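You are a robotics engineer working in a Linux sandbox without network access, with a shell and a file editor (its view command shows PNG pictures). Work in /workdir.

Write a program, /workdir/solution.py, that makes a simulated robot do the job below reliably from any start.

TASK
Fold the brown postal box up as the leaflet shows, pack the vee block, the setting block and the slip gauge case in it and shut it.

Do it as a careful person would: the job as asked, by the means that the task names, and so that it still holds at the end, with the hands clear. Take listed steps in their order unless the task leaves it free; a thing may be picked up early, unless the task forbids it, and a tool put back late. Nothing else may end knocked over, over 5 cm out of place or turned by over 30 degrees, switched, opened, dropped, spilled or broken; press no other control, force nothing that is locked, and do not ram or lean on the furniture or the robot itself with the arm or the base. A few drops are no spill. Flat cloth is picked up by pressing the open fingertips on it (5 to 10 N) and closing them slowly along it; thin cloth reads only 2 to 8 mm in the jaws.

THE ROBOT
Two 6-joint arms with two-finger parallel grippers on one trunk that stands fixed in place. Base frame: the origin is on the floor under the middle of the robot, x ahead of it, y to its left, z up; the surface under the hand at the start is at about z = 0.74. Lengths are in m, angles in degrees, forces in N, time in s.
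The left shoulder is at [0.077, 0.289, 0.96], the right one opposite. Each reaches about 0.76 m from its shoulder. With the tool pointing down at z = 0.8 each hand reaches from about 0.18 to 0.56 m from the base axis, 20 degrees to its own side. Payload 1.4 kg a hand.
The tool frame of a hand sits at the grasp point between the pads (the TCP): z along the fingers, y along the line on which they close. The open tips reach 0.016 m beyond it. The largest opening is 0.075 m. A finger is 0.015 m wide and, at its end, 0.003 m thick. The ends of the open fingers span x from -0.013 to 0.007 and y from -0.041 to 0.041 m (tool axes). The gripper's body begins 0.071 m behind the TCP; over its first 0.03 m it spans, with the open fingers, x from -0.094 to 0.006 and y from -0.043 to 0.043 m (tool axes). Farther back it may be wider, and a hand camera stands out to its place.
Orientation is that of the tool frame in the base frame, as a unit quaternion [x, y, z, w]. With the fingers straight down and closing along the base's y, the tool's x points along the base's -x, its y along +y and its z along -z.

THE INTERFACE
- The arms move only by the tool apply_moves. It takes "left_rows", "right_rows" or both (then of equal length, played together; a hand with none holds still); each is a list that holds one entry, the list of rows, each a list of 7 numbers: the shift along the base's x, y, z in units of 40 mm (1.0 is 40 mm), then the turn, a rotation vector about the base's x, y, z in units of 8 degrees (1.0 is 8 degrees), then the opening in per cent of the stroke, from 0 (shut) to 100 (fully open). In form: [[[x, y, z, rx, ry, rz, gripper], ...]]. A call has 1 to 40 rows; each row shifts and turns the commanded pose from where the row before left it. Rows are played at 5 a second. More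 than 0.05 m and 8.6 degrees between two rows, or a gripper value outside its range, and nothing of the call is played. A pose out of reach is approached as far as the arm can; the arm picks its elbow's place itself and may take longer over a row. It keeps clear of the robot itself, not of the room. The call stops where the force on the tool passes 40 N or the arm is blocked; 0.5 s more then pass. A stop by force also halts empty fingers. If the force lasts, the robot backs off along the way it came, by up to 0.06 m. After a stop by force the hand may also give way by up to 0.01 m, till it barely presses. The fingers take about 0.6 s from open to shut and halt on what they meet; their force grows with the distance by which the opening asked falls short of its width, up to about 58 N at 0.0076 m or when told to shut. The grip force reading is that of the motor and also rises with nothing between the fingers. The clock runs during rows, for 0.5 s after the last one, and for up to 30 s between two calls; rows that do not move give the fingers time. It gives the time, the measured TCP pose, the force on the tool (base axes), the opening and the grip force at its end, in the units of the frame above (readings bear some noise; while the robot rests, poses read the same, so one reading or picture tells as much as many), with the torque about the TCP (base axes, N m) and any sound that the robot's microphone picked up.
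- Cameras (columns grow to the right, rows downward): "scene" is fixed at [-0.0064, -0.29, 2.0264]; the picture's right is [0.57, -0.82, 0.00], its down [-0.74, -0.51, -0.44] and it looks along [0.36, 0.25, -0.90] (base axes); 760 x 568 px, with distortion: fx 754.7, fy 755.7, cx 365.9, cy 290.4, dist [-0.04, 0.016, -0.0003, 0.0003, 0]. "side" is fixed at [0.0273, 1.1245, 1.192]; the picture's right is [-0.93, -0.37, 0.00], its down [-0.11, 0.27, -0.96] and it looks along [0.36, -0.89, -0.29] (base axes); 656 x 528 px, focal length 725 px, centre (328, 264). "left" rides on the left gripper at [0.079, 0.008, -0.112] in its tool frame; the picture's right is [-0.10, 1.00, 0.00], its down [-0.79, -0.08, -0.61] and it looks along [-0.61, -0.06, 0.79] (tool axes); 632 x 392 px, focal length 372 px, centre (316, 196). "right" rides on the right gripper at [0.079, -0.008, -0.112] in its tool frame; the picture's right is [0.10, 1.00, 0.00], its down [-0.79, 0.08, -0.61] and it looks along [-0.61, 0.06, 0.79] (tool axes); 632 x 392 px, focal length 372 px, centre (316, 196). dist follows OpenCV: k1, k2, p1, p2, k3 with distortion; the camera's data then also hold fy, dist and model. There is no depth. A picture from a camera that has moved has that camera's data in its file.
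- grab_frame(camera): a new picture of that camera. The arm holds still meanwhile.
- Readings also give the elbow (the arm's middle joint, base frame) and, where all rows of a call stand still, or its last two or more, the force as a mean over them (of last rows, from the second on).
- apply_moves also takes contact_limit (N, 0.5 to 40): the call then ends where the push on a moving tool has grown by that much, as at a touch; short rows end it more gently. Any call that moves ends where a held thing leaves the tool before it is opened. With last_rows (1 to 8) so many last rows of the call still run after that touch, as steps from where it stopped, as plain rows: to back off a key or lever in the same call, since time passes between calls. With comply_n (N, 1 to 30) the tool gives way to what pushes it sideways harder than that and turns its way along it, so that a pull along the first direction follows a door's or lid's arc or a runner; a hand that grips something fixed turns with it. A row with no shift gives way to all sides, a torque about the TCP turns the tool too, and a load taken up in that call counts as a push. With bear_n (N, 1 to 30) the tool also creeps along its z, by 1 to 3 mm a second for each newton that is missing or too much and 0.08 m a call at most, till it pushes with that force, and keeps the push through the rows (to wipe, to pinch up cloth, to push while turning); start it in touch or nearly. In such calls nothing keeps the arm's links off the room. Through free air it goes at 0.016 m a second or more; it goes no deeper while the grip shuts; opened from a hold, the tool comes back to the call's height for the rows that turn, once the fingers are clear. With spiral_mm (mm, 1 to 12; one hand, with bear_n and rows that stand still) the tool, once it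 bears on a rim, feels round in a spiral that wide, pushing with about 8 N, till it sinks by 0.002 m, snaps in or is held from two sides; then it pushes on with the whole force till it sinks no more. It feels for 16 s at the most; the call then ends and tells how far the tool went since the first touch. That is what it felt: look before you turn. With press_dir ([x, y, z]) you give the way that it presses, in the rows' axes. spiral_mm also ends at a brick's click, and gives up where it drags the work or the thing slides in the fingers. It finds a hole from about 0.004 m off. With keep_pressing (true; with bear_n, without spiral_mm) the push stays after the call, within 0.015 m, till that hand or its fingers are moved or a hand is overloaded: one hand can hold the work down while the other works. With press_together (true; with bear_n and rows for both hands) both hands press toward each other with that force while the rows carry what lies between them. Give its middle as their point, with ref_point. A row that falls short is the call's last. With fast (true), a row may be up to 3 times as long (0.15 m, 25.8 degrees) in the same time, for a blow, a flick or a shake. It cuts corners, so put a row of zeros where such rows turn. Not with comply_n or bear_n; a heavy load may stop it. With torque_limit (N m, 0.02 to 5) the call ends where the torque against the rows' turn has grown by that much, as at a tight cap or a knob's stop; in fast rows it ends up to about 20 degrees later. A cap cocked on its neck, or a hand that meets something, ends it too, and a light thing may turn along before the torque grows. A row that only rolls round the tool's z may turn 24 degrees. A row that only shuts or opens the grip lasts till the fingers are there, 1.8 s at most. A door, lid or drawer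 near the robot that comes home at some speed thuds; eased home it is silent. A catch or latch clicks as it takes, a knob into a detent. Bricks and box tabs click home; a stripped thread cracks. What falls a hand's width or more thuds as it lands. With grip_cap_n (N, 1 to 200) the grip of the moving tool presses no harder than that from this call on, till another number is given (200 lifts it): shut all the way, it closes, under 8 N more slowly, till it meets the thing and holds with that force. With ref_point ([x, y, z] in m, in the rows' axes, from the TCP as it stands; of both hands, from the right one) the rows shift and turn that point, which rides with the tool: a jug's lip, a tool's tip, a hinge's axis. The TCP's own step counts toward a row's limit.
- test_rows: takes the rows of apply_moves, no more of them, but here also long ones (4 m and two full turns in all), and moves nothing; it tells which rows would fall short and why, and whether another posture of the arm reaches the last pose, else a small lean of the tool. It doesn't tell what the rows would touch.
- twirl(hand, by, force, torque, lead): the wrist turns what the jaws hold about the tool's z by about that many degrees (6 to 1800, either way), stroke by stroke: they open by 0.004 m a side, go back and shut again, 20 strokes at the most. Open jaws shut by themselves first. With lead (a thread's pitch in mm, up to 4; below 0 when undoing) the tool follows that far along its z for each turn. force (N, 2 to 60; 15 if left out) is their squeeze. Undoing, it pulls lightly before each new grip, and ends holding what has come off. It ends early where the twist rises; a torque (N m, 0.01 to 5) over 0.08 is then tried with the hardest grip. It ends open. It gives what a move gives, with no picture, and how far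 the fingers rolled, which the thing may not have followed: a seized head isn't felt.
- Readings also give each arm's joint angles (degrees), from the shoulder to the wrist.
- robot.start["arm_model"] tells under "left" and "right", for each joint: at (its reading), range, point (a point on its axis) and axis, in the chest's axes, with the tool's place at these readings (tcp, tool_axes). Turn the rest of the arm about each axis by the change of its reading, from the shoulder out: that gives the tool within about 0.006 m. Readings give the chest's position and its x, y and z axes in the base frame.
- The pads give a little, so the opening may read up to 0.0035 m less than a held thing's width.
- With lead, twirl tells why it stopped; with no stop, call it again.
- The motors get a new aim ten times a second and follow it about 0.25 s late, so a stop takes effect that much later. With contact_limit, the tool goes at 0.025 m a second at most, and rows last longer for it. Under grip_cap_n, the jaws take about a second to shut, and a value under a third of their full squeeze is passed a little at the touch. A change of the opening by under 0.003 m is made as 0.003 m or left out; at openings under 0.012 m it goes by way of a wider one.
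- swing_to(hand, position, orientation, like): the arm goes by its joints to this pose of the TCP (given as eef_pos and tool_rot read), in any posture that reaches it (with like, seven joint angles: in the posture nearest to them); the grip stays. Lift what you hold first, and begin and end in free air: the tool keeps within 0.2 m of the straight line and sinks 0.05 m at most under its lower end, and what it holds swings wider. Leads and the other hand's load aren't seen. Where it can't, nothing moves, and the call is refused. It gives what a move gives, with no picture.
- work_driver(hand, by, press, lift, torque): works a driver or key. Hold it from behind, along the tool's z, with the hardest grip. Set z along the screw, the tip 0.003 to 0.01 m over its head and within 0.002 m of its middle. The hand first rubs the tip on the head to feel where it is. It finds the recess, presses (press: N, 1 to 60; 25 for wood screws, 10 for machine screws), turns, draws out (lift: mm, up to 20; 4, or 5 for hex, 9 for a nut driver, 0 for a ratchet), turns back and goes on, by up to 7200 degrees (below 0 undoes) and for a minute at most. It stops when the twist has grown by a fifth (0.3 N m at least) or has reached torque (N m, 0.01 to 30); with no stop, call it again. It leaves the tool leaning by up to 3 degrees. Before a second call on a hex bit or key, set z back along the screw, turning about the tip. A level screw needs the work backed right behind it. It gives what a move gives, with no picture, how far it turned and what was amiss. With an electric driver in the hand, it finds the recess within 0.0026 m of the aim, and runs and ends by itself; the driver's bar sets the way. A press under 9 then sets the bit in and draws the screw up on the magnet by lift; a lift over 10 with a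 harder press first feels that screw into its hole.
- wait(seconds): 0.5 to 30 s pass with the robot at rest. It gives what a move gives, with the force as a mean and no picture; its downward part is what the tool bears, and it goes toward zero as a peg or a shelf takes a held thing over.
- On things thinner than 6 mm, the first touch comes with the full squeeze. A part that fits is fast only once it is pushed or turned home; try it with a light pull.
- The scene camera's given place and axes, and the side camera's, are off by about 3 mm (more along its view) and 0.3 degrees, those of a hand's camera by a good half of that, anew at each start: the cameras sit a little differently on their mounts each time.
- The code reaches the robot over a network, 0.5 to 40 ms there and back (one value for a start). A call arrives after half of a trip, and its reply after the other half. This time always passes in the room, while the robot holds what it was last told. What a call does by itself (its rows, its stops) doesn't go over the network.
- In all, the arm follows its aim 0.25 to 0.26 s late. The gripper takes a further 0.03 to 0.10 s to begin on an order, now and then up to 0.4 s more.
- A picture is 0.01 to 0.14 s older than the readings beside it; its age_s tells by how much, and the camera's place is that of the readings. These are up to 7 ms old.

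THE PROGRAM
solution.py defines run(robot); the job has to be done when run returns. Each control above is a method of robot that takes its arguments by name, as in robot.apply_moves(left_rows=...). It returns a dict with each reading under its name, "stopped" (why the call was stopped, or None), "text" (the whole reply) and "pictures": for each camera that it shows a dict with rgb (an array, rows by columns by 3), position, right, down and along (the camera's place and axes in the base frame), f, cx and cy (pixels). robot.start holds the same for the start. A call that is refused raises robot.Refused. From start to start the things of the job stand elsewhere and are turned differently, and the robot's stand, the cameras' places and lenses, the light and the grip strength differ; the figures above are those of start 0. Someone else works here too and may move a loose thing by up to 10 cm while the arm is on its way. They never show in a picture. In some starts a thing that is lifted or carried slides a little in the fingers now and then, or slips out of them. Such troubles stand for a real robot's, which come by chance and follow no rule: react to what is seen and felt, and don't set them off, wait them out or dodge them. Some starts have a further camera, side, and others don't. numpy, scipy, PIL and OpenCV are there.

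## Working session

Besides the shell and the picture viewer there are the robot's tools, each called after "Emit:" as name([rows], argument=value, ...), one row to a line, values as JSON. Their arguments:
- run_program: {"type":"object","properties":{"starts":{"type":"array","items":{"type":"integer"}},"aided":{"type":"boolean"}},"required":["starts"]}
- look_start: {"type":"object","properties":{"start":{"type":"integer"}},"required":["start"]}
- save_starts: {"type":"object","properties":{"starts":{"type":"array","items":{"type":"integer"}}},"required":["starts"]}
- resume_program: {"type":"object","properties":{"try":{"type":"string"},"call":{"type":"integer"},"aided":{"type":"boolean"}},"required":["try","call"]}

Start 0 reads:
t: 0.0
left_eef_pos: [0.3157, 0.0987, 0.9514]
left_tool_rot: [0.006, 1.0, -0.004, -0.003]
left_ft_force: [0.8, 0.1, -0.2]
left_wrist_torque: [-0.01, 0.0, 0.02]
left_gripper_width: 0.075
left_finger_force: 0.0
left_joint angles: [33.7, 19.8, 0.0, 87.8, 72.4, 89.4, 33.0]
left_elbow: [0.1511, 0.2391, 1.2079]
right_eef_pos: [0.2838, -0.1731, 1.0188]
right_tool_rot: [-0.005, 1.0, 0.005, -0.003]
right_ft_force: [-0.3, -0.6, -1.1]
right_wrist_torque: [0.01, -0.02, -0.03]
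right_gripper_width: 0.075
right_finger_force: 0.1
right_joint angles: [25.0, 5.9, 0.0, 89.6, 84.5, 89.3, 24.5]
right_elbow: [0.103, -0.2798, 1.2232]
chest position: [0.0001, -0.0001, 0.96]
chest axes: [[1.0, 0.0, 0.0], [0.0, 1.0, 0.0], [0.0, 0.0, 1.0]]
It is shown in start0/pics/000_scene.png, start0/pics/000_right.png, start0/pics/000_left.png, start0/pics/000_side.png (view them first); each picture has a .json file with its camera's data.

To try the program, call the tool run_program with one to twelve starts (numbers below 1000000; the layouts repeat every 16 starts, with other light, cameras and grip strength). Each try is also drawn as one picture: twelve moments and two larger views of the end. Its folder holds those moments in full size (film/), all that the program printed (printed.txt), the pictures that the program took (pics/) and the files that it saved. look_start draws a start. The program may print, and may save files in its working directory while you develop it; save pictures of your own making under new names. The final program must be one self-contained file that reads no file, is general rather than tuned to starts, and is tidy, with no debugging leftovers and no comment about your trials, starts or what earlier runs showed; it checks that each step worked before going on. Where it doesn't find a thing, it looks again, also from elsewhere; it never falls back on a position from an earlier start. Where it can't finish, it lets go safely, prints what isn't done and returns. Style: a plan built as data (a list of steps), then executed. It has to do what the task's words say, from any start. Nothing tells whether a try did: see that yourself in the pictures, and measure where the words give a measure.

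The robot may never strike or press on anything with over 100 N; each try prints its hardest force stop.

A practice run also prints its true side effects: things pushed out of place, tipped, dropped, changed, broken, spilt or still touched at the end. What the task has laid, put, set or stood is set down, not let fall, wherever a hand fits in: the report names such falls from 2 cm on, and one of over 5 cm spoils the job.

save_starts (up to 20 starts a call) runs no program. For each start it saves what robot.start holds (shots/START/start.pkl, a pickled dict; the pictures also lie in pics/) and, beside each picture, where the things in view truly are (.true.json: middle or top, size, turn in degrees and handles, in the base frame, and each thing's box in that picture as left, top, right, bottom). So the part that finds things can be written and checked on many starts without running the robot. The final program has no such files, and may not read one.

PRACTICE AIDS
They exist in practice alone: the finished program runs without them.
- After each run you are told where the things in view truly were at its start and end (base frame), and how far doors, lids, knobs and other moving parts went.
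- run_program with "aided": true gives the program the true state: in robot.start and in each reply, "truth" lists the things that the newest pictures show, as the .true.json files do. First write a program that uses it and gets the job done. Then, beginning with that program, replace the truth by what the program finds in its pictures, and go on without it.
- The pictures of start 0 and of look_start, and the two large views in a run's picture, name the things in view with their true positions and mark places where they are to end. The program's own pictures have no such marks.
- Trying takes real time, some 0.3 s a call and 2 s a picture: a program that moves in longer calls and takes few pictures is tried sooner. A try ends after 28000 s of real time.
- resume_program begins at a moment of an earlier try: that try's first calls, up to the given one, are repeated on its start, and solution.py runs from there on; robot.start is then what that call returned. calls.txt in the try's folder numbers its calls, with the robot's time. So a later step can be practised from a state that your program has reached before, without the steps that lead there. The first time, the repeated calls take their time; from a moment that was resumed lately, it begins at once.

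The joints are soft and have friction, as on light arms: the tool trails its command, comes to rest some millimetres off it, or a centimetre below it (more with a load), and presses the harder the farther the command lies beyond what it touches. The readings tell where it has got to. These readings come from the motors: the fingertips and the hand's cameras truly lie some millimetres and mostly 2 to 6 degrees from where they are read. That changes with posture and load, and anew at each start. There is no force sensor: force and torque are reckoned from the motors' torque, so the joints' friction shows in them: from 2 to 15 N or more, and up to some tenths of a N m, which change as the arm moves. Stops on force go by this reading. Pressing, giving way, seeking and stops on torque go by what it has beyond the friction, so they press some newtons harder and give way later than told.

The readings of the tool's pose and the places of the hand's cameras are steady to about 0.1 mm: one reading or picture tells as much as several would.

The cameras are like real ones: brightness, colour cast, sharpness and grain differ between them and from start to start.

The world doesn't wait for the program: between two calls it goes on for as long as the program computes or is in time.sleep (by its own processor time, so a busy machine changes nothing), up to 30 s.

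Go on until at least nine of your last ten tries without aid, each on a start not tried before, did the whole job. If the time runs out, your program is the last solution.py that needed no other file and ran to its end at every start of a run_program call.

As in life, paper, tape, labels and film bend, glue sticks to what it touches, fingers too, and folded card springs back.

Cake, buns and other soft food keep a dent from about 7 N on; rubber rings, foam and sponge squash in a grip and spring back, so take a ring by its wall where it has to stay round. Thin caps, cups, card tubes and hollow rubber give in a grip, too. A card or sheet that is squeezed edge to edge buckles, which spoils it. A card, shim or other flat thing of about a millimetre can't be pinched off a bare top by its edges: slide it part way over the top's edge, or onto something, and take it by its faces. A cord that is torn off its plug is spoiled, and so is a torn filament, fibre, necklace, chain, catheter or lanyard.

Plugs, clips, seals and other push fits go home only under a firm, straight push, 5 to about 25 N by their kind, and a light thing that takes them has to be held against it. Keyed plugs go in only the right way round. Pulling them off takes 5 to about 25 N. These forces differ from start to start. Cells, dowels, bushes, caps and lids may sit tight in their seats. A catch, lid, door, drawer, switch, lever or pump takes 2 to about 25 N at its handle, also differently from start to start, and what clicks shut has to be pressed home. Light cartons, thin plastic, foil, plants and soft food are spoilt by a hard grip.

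```bash
cd /workdir; ls -laR . | head -50; nproc; free -g; python3 -c "import numpy, scipy, cv2, PIL; print(numpy.__version__, scipy.__version__, cv2.__version__, PIL.__version__)"; cat start0/pics/*.json
```

```text
.:
total 16
drwxr-xr-x  4 agent agent 4096 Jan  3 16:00 .
drwxr-xr-x 22 root  root  4096 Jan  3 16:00 ..
drwxr-xr-x  2 agent agent 4096 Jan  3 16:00 pics
drwxr-xr-x  3 agent agent 4096 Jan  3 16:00 start0

./pics:
total 8
drwxr-xr-x 2 agent agent 4096 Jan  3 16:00 .
drwxr-xr-x 4 agent agent 4096 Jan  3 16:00 ..

./start0:
total 12
drwxr-xr-x 3 agent agent 4096 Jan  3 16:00 .
drwxr-xr-x 4 agent agent 4096 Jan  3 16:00 ..
drwxr-xr-x 2 agent agent 4096 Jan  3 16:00 pics

./start0/pics:
total 1672
drwxr-xr-x 2 agent agent   4096 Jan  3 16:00 .
drwxr-xr-x 3 agent agent   4096 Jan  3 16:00 ..
-rw-r--r-- 1 agent agent    199 Jan  1  1970 000_left.json
-rw-r--r-- 1 agent agent 316810 Jan  1  1970 000_left.png
-rw-r--r-- 1 agent agent    197 Jan  1  1970 000_right.json
-rw-r--r-- 1 agent agent 318653 Jan  1  1970 000_right.png
-rw-r--r-- 1 agent agent    274 Jan  1  1970 000_scene.json
-rw-r--r-- 1 agent agent 605970 Jan  1  1970 000_scene.png
-rw-r--r-- 1 agent agent    198 Jan  1  1970 000_side.json
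-rw-r--r-- 1 agent agent 439096 Jan  1  1970 000_side.png
2
               total        used        free      shared  buff/cache   available
Mem:               3           0           3           0           0           3
Swap:              0           0           0
2.3.5 1.16.1 4.12.0 12.3.0
{"position": [0.2376, 0.1092, 1.065], "right": [0.1103, 0.9939, -0.0096], "down": [0.7892, -0.0817, 0.6088], "along": [0.6042, -0.0747, -0.7933], "f": 371.5, "cx": 316.0, "cy": 196.0, "age_s": 0.014}{"position": [0.2069, -0.1835, 1.132], "right": [-0.1062, 0.9943, 0.0106], "down": [0.7891, 0.0778, 0.6093], "along": [0.605, 0.0731, -0.7929], "f": 371.5, "cx": 316.0, "cy": 196.0, "age_s": 0.026}{"position": [-0.0064, -0.29, 2.0264], "right": [0.5671, -0.8236, 0.0], "down": [-0.7386, -0.5086, -0.4425], "along": [0.3645, 0.2509, -0.8968], "f": 754.7, "cx": 365.9, "cy": 290.4, "fy": 755.7, "dist": [-0.04, 0.016, -0.0003, 0.0003, 0], "model": "radial", "age_s": 0.015}{"position": [0.0273, 1.1245, 1.192], "right": [-0.9285, -0.3714, 0.0], "down": [-0.1082, 0.2705, -0.9566], "along": [0.3553, -0.8882, -0.2914], "f": 725.3, "cx": 328.0, "cy": 264.0, "age_s": 0.044}
```

View /workdir/start0/pics/000_scene.png

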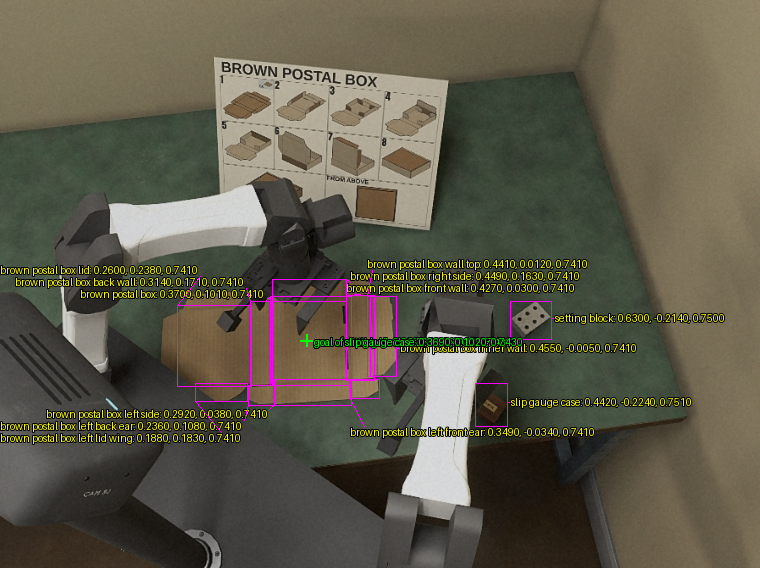

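View /workdir/start0/pics/000_right.png

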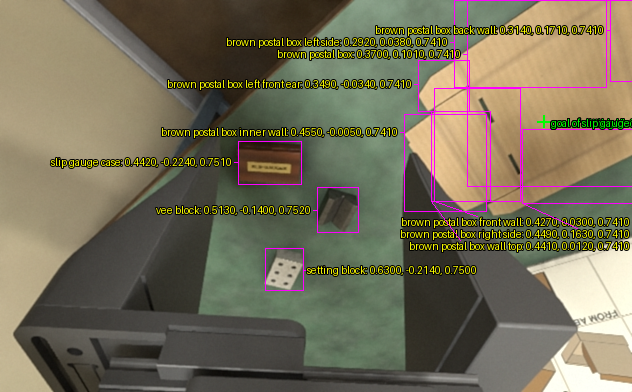

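View /workdir/start0/pics/000_left.png

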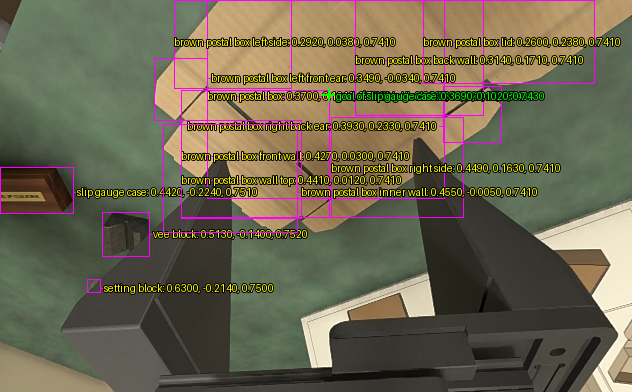

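View /workdir/start0/pics/000_side.png

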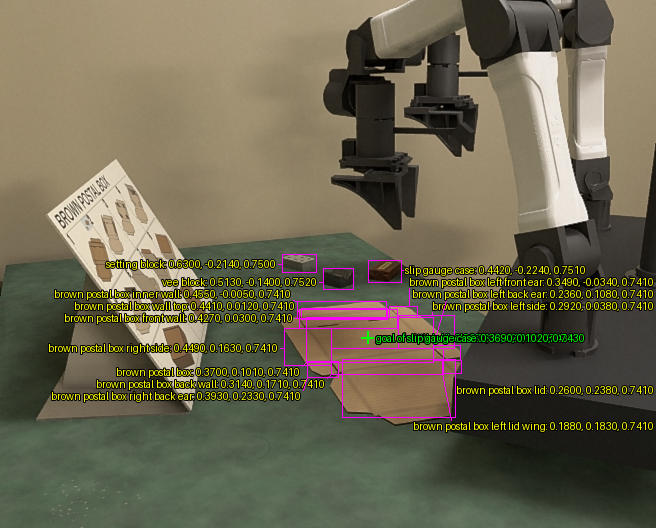

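Emit:
save_starts(starts=[0,1,2,3,4,5,6,7,8,9,10,11,12,13,14,15])

```text
shots/0: start.pkl, pics/000_scene.true.json, pics/000_right.true.json, pics/000_left.true.json, pics/000_side.true.json
shots/1: start.pkl, pics/000_scene.true.json, pics/000_right.true.json, pics/000_left.true.json, pics/000_side.true.json
shots/2: start.pkl, pics/000_scene.true.json, pics/000_right.true.json, pics/000_left.true.json, pics/000_side.true.json
shots/3: start.pkl, pics/000_scene.true.json, pics/000_right.true.json, pics/000_left.true.json, pics/000_side.true.json
shots/4: start.pkl, pics/000_scene.true.json, pics/000_right.true.json, pics/000_left.true.json, pics/000_side.true.json
shots/5: start.pkl, pics/000_scene.true.json, pics/000_right.true.json, pics/000_left.true.json, pics/000_side.true.json
shots/6: start.pkl, pics/000_scene.true.json, pics/000_right.true.json, pics/000_left.true.json, pics/000_side.true.json
shots/7: start.pkl, pics/000_scene.true.json, pics/000_right.true.json, pics/000_left.true.json, pics/000_side.true.json
shots/8: start.pkl, pics/000_scene.true.json, pics/000_right.true.json, pics/000_left.true.json, pics/000_side.true.json
shots/9: start.pkl, pics/000_scene.true.json, pics/000_right.true.json, pics/000_left.true.json, pics/000_side.true.json
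shots/10: start.pkl, pics/000_scene.true.json, pics/000_right.true.json, pics/000_left.true.json, pics/000_side.true.json
shots/11: start.pkl, pics/000_scene.true.json, pics/000_right.true.json, pics/000_left.true.json, pics/000_side.true.json
shots/12: start.pkl, pics/000_scene.true.json, pics/000_right.true.json, pics/000_left.true.json, pics/000_side.true.json
shots/13: start.pkl, pics/000_scene.true.json, pics/000_right.true.json, pics/000_left.true.json, pics/000_side.true.json
shots/14: start.pkl, pics/000_scene.true.json, pics/000_right.true.json, pics/000_left.true.json, pics/000_side.true.json
shots/15: start.pkl, pics/000_scene.true.json, pics/000_right.true.json, pics/000_left.true.json, pics/000_side.true.json
```

```bash
cd /workdir; ls shots/0 shots/0/pics; cat shots/0/pics/000_scene.true.json; echo; python3 -c "
import pickle
d=pickle.load(open('shots/0/start.pkl','rb'))
for k,v in d.items():
    if k!='pictures': print(k, ':', v)
for k,v in d['pictures'].items(): print(k,{a:(b if a!='rgb' else b.shape) for a,b in v.items()})
"
```

```text
shots/0:
pics
start.pkl

shots/0/pics:
000_left.json
000_left.png
000_left.true.json
000_right.json
000_right.png
000_right.true.json
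000_scene.json
000_scene.png
000_scene.true.json
000_side.json
000_side.png
000_side.true.json
{"time_s": 0.0, "things": [{"name": "brown postal box", "centre": [0.37, 0.101, 0.741], "size": [0.163, 0.143, 0.003], "yaw": 39.0, "tilt": 0, "foot_top_z": [0.74, 0.743], "box": [270, 296, 351, 385]}, {"name": "vee block", "centre": [0.513, -0.14, 0.752], "size": [0.04, 0.045, 0.025], "yaw": -109.0, "tilt": 0, "foot_top_z": [0.74, 0.765]}, {"name": "brown postal box inside", "top": [0.369, 0.102, 0.743], "size": [0.136, 0.106], "yaw": 39.0}, {"name": "setting block", "centre": [0.63, -0.214, 0.75], "size": [0.06, 0.04, 0.02], "yaw": -19.0, "tilt": 0, "foot_top_z": [0.74, 0.76], "box": [510, 301, 551, 339]}, {"name": "slip gauge case", "centre": [0.442, -0.224, 0.751], "size": [0.072, 0.044, 0.022], "yaw": 87.0, "tilt": 0, "foot_top_z": [0.74, 0.762], "box": [475, 383, 507, 426]}, {"name": "brown postal box left side", "centre": [0.292, 0.038, 0.741], "moves": "turns", "axis": [-0.62, 0.78, 0.0], "pivot": [0.307, 0.05, 0.741], "now": 0.0, "shut_open": [90.0, 0.0], "box": [274, 379, 351, 405]}, {"name": "brown postal box back wall", "centre": [0.314, 0.171, 0.741], "moves": "turns", "axis": [0.78, 0.62, 0.0], "pivot": [0.326, 0.156, 0.741], "now": -0.0, "shut_open": [90.0, 0.0], "box": [250, 301, 272, 385]}, {"name": "brown postal box left back ear", "centre": [0.236, 0.108, 0.741], "handles": [[0.232, 0.125, 0.741]], "moves": "turns", "axis": [0.78, 0.62, 0.0], "pivot": [0.249, 0.091, 0.741], "now": 0.0, "shut_open": [90.0, 0.0], "box": [248, 385, 274, 405]}, {"name": "brown postal box front wall", "centre": [0.427, 0.03, 0.741], "moves": "turns", "axis": [-0.78, -0.62, 0.0], "pivot": [0.415, 0.045, 0.741], "now": -0.0, "shut_open": [90.0, 0.0], "box": [346, 295, 374, 380]}, {"name":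 "brown postal box left front ear", "centre": [0.349, -0.034, 0.741], "handles": [[0.366, -0.042, 0.741]], "moves": "turns", "axis": [-0.78, -0.62, 0.0], "pivot": [0.334, -0.016, 0.741], "now": 0.0, "shut_open": [90.0, 0.0], "box": [350, 379, 379, 398]}, {"name": "brown postal box right side", "centre": [0.449, 0.163, 0.741], "moves": "turns", "axis": [0.62, -0.78, 0.0], "pivot": [0.434, 0.151, 0.741], "now": 0.0, "shut_open": [90.0, 0.0], "box": [272, 279, 346, 301]}, {"name": "brown postal box lid", "centre": [0.26, 0.238, 0.741], "moves": "turns", "axis": [0.78, 0.62, 0.0], "pivot": [0.302, 0.186, 0.741], "now": 0.0, "shut_open": [90.0, 0.0], "box": [177, 305, 251, 386]}, {"name": "brown postal box left lid wing", "centre": [0.188, 0.183, 0.741], "handles": [[0.176, 0.185, 0.741]], "moves": "turns", "axis": [-0.62, 0.78, 0.0], "pivot": [0.2, 0.19, 0.741], "now": 0.0, "shut_open": [90.0, 0.0], "box": [195, 383, 247, 401]}, {"name": "brown postal box wall top", "centre": [0.441, 0.012, 0.741], "moves": "turns", "axis": [-0.78, -0.62, 0.0], "pivot": [0.439, 0.015, 0.741], "now": 0.0, "shut_open": [90.0, 0.0], "box": [367, 296, 377, 376]}, {"name": "brown postal box right back ear", "centre": [0.393, 0.233, 0.741], "handles": [[0.38, 0.243, 0.741]], "moves": "turns", "axis": [0.78, 0.62, 0.0], "pivot": [0.407, 0.217, 0.741], "now": 0.0, "shut_open": [90.0, 0.0]}, {"name": "brown postal box inner wall", "centre": [0.455, -0.005, 0.741], "handles": [[0.461, -0.013, 0.741]], "moves": "turns", "axis": [-0.78, -0.62, 0.0], "pivot": [0.443, 0.01, 0.741], "now": 0.0, "shut_open": [90.0, 0.0], "box": [370, 296, 396, 376]}]}
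stopped : None
text : t: 0.0
left_eef_pos: [0.3157, 0.0987, 0.9514]
left_tool_rot: [0.006, 1.0, -0.004, -0.003]
left_ft_force: [0.8, 0.1, -0.2]
left_wrist_torque: [-0.01, 0.0, 0.02]
left_gripper_width: 0.075
left_finger_force: 0.0
left_joint angles: [33.7, 19.8, 0.0, 87.8, 72.4, 89.4, 33.0]
left_elbow: [0.1511, 0.2391, 1.2079]
right_eef_pos: [0.2838, -0.1731, 1.0188]
right_tool_rot: [-0.005, 1.0, 0.005, -0.003]
right_ft_force: [-0.3, -0.6, -1.1]
right_wrist_torque: [0.01, -0.02, -0.03]
right_gripper_width: 0.075
right_finger_force: 0.1
right_joint angles: [25.0, 5.9, 0.0, 89.6, 84.5, 89.3, 24.5]
right_elbow: [0.103, -0.2798, 1.2232]
chest position: [0.0001, -0.0001, 0.96]
chest axes: [[1.0, 0.0, 0.0], [0.0, 1.0, 0.0], [0.0, 0.0, 1.0]]
t : 0.0
left_eef_pos : [0.3157, 0.0987, 0.9514]
left_tool_rot : [0.006, 1.0, -0.004, -0.003]
left_ft_force : [0.8, 0.1, -0.2]
left_wrist_torque : [-0.01, 0.0, 0.02]
left_gripper_width : 0.075
left_finger_force : 0.0
left_joint angles : [33.7, 19.8, 0.0, 87.8, 72.4, 89.4, 33.0]
left_elbow : [0.1511, 0.2391, 1.2079]
right_eef_pos : [0.2838, -0.1731, 1.0188]
right_tool_rot : [-0.005, 1.0, 0.005, -0.003]
right_ft_force : [-0.3, -0.6, -1.1]
right_wrist_torque : [0.01, -0.02, -0.03]
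right_gripper_width : 0.075
right_finger_force : 0.1
right_joint angles : [25.0, 5.9, 0.0, 89.6, 84.5, 89.3, 24.5]
right_elbow : [0.103, -0.2798, 1.2232]
chest position : [0.0001, -0.0001, 0.96]
chest axes : [[1.0, 0.0, 0.0], [0.0, 1.0, 0.0], [0.0, 0.0, 1.0]]
arm_model : {'left': {'at': [33.67, 19.83, 0.0, 87.78, 72.39, 89.41, 32.96], 'range': [[-148.0, 173.0], [-88.0, 118.0], [0.0, 0.0], [2.0, 175.0], [-88.0, 88.0], [2.0, 178.0], [-118.0, 118.0]], 'point': [[0.06, 0.3, -0.0409], [0.0766, 0.2889, 0.0], [0.0766, 0.2889, 0.0], [0.1512, 0.2392, 0.2483], [0.3606, 0.0997, 0.2314], [0.3935, 0.0778, 0.1574], [0.3604, 0.0994, 0.1221]], 'axis': [[0.0, 0.0, -1.0], [0.5544, 0.8322, 0.0], [0.0, 0.0, 0.0], [0.5544, 0.8322, 0.0], [0.5544, 0.8322, 0.0], [0.8322, -0.5544, 0.0], [0.0057, 0.0086, 0.9999]], 'slides': [False, False, False, False, False, False, False], 'tcp': [0.3157, 0.0988, -0.0086], 'tool_axes': [[-0.9999, 0.0125, 0.0056], [0.0124, 0.9999, -0.0086], [-0.0057, -0.0086, -0.9999]]}, 'right': {'at': [25.02, 5.9, 0.0, 89.59, 84.51, 89.34, 24.47], 'range': [[-148.0, 173.0], [-88.0, 118.0], [0.0, 0.0], [2.0, 175.0], [-88.0, 88.0], [2.0, 178.0], [-118.0, 118.0]], 'point': [[0.06, -0.3, -0.0409], [0.0781, -0.2915, 0.0], [0.0781, -0.2915, 0.0], [0.1027, -0.28, 0.2626], [0.3289, -0.1745, 0.2989], [0.3647, -0.1578, 0.2249], [0.3287, -0.1741, 0.1896]], 'axis': [[0.0, 0.0, 1.0], [-0.4229, 0.9062, 0.0], [0.0, 0.0, 0.0], [-0.4229, 0.9062, 0.0], [-0.4229, 0.9062, 0.0], [-0.9062, -0.4229, 0.0], [-0.0049, 0.0105, -0.9999]], 'slides': [False, False, False, False, False, False, False], 'tcp': [0.2841, -0.1732, 0.0588], 'tool_axes': [[-0.9999, -0.0097, 0.0048], [-0.0096, 0.9999, 0.0105], [-0.0049, 0.0105, -0.9999]]}}
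scene {'position': array([-0.0064, -0.29  ,  2.0264]), 'right': array([ 0.5671, -0.8236,  0.    ]), 'down': array([-0.7386, -0.5086, -0.4425]), 'along': array([ 0.3645,  0.2509, -0.8968]), 'f': 754.7, 'cx': 365.9, 'cy': 290.4, 'fy': 755.7, 'dist': array([-0.04  ,  0.016 , -0.0003,  0.0003,  0.    ]), 'model': 'radial', 'age_s': 0.015, 'rgb': (568, 760, 3)}
right {'position': array([ 0.2069, -0.1835,  1.132 ]), 'right': array([-0.1062,  0.9943,  0.0106]), 'down': array([0.7891, 0.0778, 0.6093]), 'along': array([ 0.605 ,  0.0731, -0.7929]), 'f': 371.5, 'cx': 316.0, 'cy': 196.0, 'age_s': 0.026, 'rgb': (392, 632, 3)}
left {'position': array([0.2376, 0.1092, 1.065 ]), 'right': array([ 0.1103,  0.9939, -0.0096]), 'down': array([ 0.7892, -0.0817,  0.6088]), 'along': array([ 0.6042, -0.0747, -0.7933]), 'f': 371.5, 'cx': 316.0, 'cy': 196.0, 'age_s': 0.014, 'rgb': (392, 632, 3)}
side {'position': array([0.0273, 1.1245, 1.192 ]), 'right': array([-0.9285, -0.3714,  0.    ]), 'down': array([-0.1082,  0.2705, -0.9566]), 'along': array([ 0.3553, -0.8882, -0.2914]), 'f': 725.3, 'cx': 328.0, 'cy': 264.0, 'age_s': 0.044, 'rgb': (528, 656, 3)}
```

```bash
cd /workdir; mkdir -p v; python3 -c "
import cv2, numpy as np
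ims=[cv2.imread(f'shots/{i}/pics/000_scene.png') for i in range(16)]
print([im.shape for im in ims])
ims=[cv2.resize(im,(760,568)) for im in ims]
for k in range(4):
    g=ims[4*k:4*k+4]
    cv2.imwrite(f'v/sc{k}.png',np.vstack([np.hstack(g[:2]),np.hstack(g[2:])]))
im=cv2.imread('shots/0/pics/000_scene.png')
cv2.imwrite('v/leaf.png',cv2.resize(im[50:240,200:460],None,fx=5,fy=5,interpolation=cv2.INTER_CUBIC))
"
python3 -c "
import json
for s in range(16):
    T={}
    for c in ['scene','left','right','side']:
        for t in json.load(open(f'shots/{s}/pics/000_{c}.true.json'))['things']:
            T[t['name']]=t
    print(s)
    for n,t in T.items():
        if 'moves' not in t: print('   ',n,t.get('centre',t.get('top')),t.get('size'),t.get('yaw'))
"
```

```text
[(568, 760, 3), (568, 760, 3), (568, 760, 3), (568, 760, 3), (568, 760, 3), (568, 760, 3), (568, 760, 3), (568, 760, 3), (568, 760, 3), (568, 760, 3), (568, 760, 3), (568, 760, 3), (568, 760, 3), (568, 760, 3), (568, 760, 3), (568, 760, 3)]
0
    brown postal box [0.37, 0.101, 0.741] [0.163, 0.143, 0.003] 39.0
    vee block [0.513, -0.14, 0.752] [0.04, 0.045, 0.025] -109.0
    brown postal box inside [0.369, 0.102, 0.743] [0.136, 0.106] 39.0
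    setting block [0.63, -0.214, 0.75] [0.06, 0.04, 0.02] -19.0
    slip gauge case [0.442, -0.224, 0.751] [0.072, 0.044, 0.022] 87.0
1
    brown postal box [0.343, 0.082, 0.741] [0.163, 0.143, 0.003] 138.0
    vee block [0.474, 0.008, 0.752] [0.04, 0.045, 0.025] 50.0
    brown postal box inside [0.342, 0.08, 0.743] [0.136, 0.106] 138.0
    setting block [0.447, -0.17, 0.75] [0.06, 0.04, 0.02] 129.0
    slip gauge case [0.571, -0.044, 0.751] [0.072, 0.044, 0.022] 41.0
2
    brown postal box [0.536, 0.079, 0.741] [0.163, 0.143, 0.003] 134.0
    vee block [0.641, -0.194, 0.752] [0.04, 0.045, 0.025] 4.0
    brown postal box inside [0.535, 0.078, 0.743] [0.136, 0.106] 134.0
    setting block [0.576, -0.113, 0.75] [0.06, 0.04, 0.02] 121.0
    slip gauge case [0.718, -0.002, 0.751] [0.072, 0.044, 0.022] 96.0
3
    brown postal box [0.397, 0.093, 0.741] [0.163, 0.143, 0.003] -73.0
    vee block [0.354, -0.113, 0.752] [0.04, 0.045, 0.025] 177.0
    brown postal box inside [0.398, 0.093, 0.743] [0.136, 0.106] -73.0
    setting block [0.438, -0.135, 0.75] [0.06, 0.04, 0.02] -26.0
    slip gauge case [0.566, -0.158, 0.751] [0.072, 0.044, 0.022] -71.0
4
    brown postal box [0.377, 0.148, 0.741] [0.163, 0.143, 0.003] -55.0
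    vee block [0.652, -0.135, 0.752] [0.04, 0.045, 0.025] -51.0
    brown postal box inside [0.378, 0.149, 0.743] [0.136, 0.106] -55.0
    setting block [0.594, -0.062, 0.75] [0.06, 0.04, 0.02] -152.0
    slip gauge case [0.717, -0.023, 0.751] [0.072, 0.044, 0.022] 67.0
5
    brown postal box [0.327, 0.159, 0.741] [0.163, 0.143, 0.003] 156.0
    vee block [0.552, 0.074, 0.752] [0.04, 0.045, 0.025] 115.0
    brown postal box inside [0.326, 0.157, 0.743] [0.136, 0.106] 156.0
    setting block [0.387, -0.158, 0.75] [0.06, 0.04, 0.02] -143.0
    slip gauge case [0.68, 0.029, 0.751] [0.072, 0.044, 0.022] -40.0
6
    brown postal box [0.359, 0.158, 0.741] [0.163, 0.143, 0.003] -47.0
    vee block [0.534, 0.017, 0.752] [0.04, 0.045, 0.025] -32.0
    brown postal box inside [0.36, 0.159, 0.743] [0.136, 0.106] -47.0
    setting block [0.544, -0.197, 0.75] [0.06, 0.04, 0.02] 86.0
    slip gauge case [0.636, 0.139, 0.751] [0.072, 0.044, 0.022] 136.0
7
    brown postal box [0.376, 0.185, 0.741] [0.163, 0.143, 0.003] -56.0
    vee block [0.565, -0.147, 0.752] [0.04, 0.045, 0.025] -65.0
    brown postal box inside [0.377, 0.186, 0.743] [0.136, 0.106] -56.0
    setting block [0.505, -0.09, 0.75] [0.06, 0.04, 0.02] 25.0
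    slip gauge case [0.554, 0.016, 0.751] [0.072, 0.044, 0.022] 26.0
8
    brown postal box [0.4, 0.185, 0.741] [0.163, 0.143, 0.003] 11.0
    vee block [0.441, -0.069, 0.752] [0.04, 0.045, 0.025] -178.0
    brown postal box inside [0.4, 0.187, 0.743] [0.136, 0.106] 11.0
    setting block [0.628, 0.003, 0.75] [0.06, 0.04, 0.02] -154.0
    slip gauge case [0.62, 0.161, 0.751] [0.072, 0.044, 0.022] 163.0
9
    brown postal box [0.35, 0.055, 0.741] [0.163, 0.143, 0.003] -30.0
    vee block [0.491, -0.073, 0.752] [0.04, 0.045, 0.025] 108.0
    brown postal box inside [0.351, 0.057, 0.743] [0.136, 0.106] -30.0
    setting block [0.622, -0.153, 0.75] [0.06, 0.04, 0.02] 74.0
    slip gauge case [0.582, -0.021, 0.751] [0.072, 0.044, 0.022] 125.0
10
    brown postal box [0.454, 0.24, 0.741] [0.163, 0.143, 0.003] -18.0
    vee block [0.722, 0.026, 0.752] [0.04, 0.045, 0.025] 140.0
    brown postal box inside [0.455, 0.242, 0.743] [0.136, 0.106] -18.0
    setting block [0.466, -0.09, 0.75] [0.06, 0.04, 0.02] 66.0
    slip gauge case [0.558, 0.012, 0.751] [0.072, 0.044, 0.022] 5.0
11
    brown postal box [0.358, 0.062, 0.741] [0.163, 0.143, 0.003] -75.0
    vee block [0.449, -0.068, 0.752] [0.04, 0.045, 0.025] 95.0
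    brown postal box inside [0.36, 0.063, 0.743] [0.136, 0.106] -75.0
    setting block [0.509, -0.147, 0.75] [0.06, 0.04, 0.02] 166.0
    slip gauge case [0.603, -0.093, 0.751] [0.072, 0.044, 0.022] 35.0
12
    brown postal box [0.358, 0.067, 0.741] [0.163, 0.143, 0.003] -76.0
    vee block [0.475, -0.219, 0.752] [0.04, 0.045, 0.025] 118.0
    brown postal box inside [0.36, 0.067, 0.743] [0.136, 0.106] -76.0
    setting block [0.633, -0.103, 0.75] [0.06, 0.04, 0.02] 36.0
    slip gauge case [0.507, -0.126, 0.751] [0.072, 0.044, 0.022] 161.0
13
    brown postal box [0.387, 0.067, 0.741] [0.163, 0.143, 0.003] -58.0
    vee block [0.435, -0.087, 0.752] [0.04, 0.045, 0.025] -70.0
    brown postal box inside [0.389, 0.067, 0.743] [0.136, 0.106] -58.0
    setting block [0.521, -0.191, 0.75] [0.06, 0.04, 0.02] 27.0
    slip gauge case [0.309, -0.175, 0.751] [0.072, 0.044, 0.022] -102.0
14
    brown postal box [0.39, 0.076, 0.741] [0.163, 0.143, 0.003] -26.0
    vee block [0.65, -0.035, 0.752] [0.04, 0.045, 0.025] -4.0
    brown postal box inside [0.391, 0.077, 0.743] [0.136, 0.106] -26.0
    setting block [0.526, -0.017, 0.75] [0.06, 0.04, 0.02] -84.0
    slip gauge case [0.524, -0.2, 0.751] [0.072, 0.044, 0.022] -46.0
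15
    brown postal box [0.428, 0.008, 0.741] [0.163, 0.143, 0.003] -45.0
    vee block [0.608, -0.138, 0.752] [0.04, 0.045, 0.025] -61.0
    brown postal box inside [0.429, 0.009, 0.743] [0.136, 0.106] -45.0
    setting block [0.703, -0.279, 0.75] [0.06, 0.04, 0.02] 60.0
    slip gauge case [0.664, -0.053, 0.751] [0.072, 0.044, 0.022] 60.0
```

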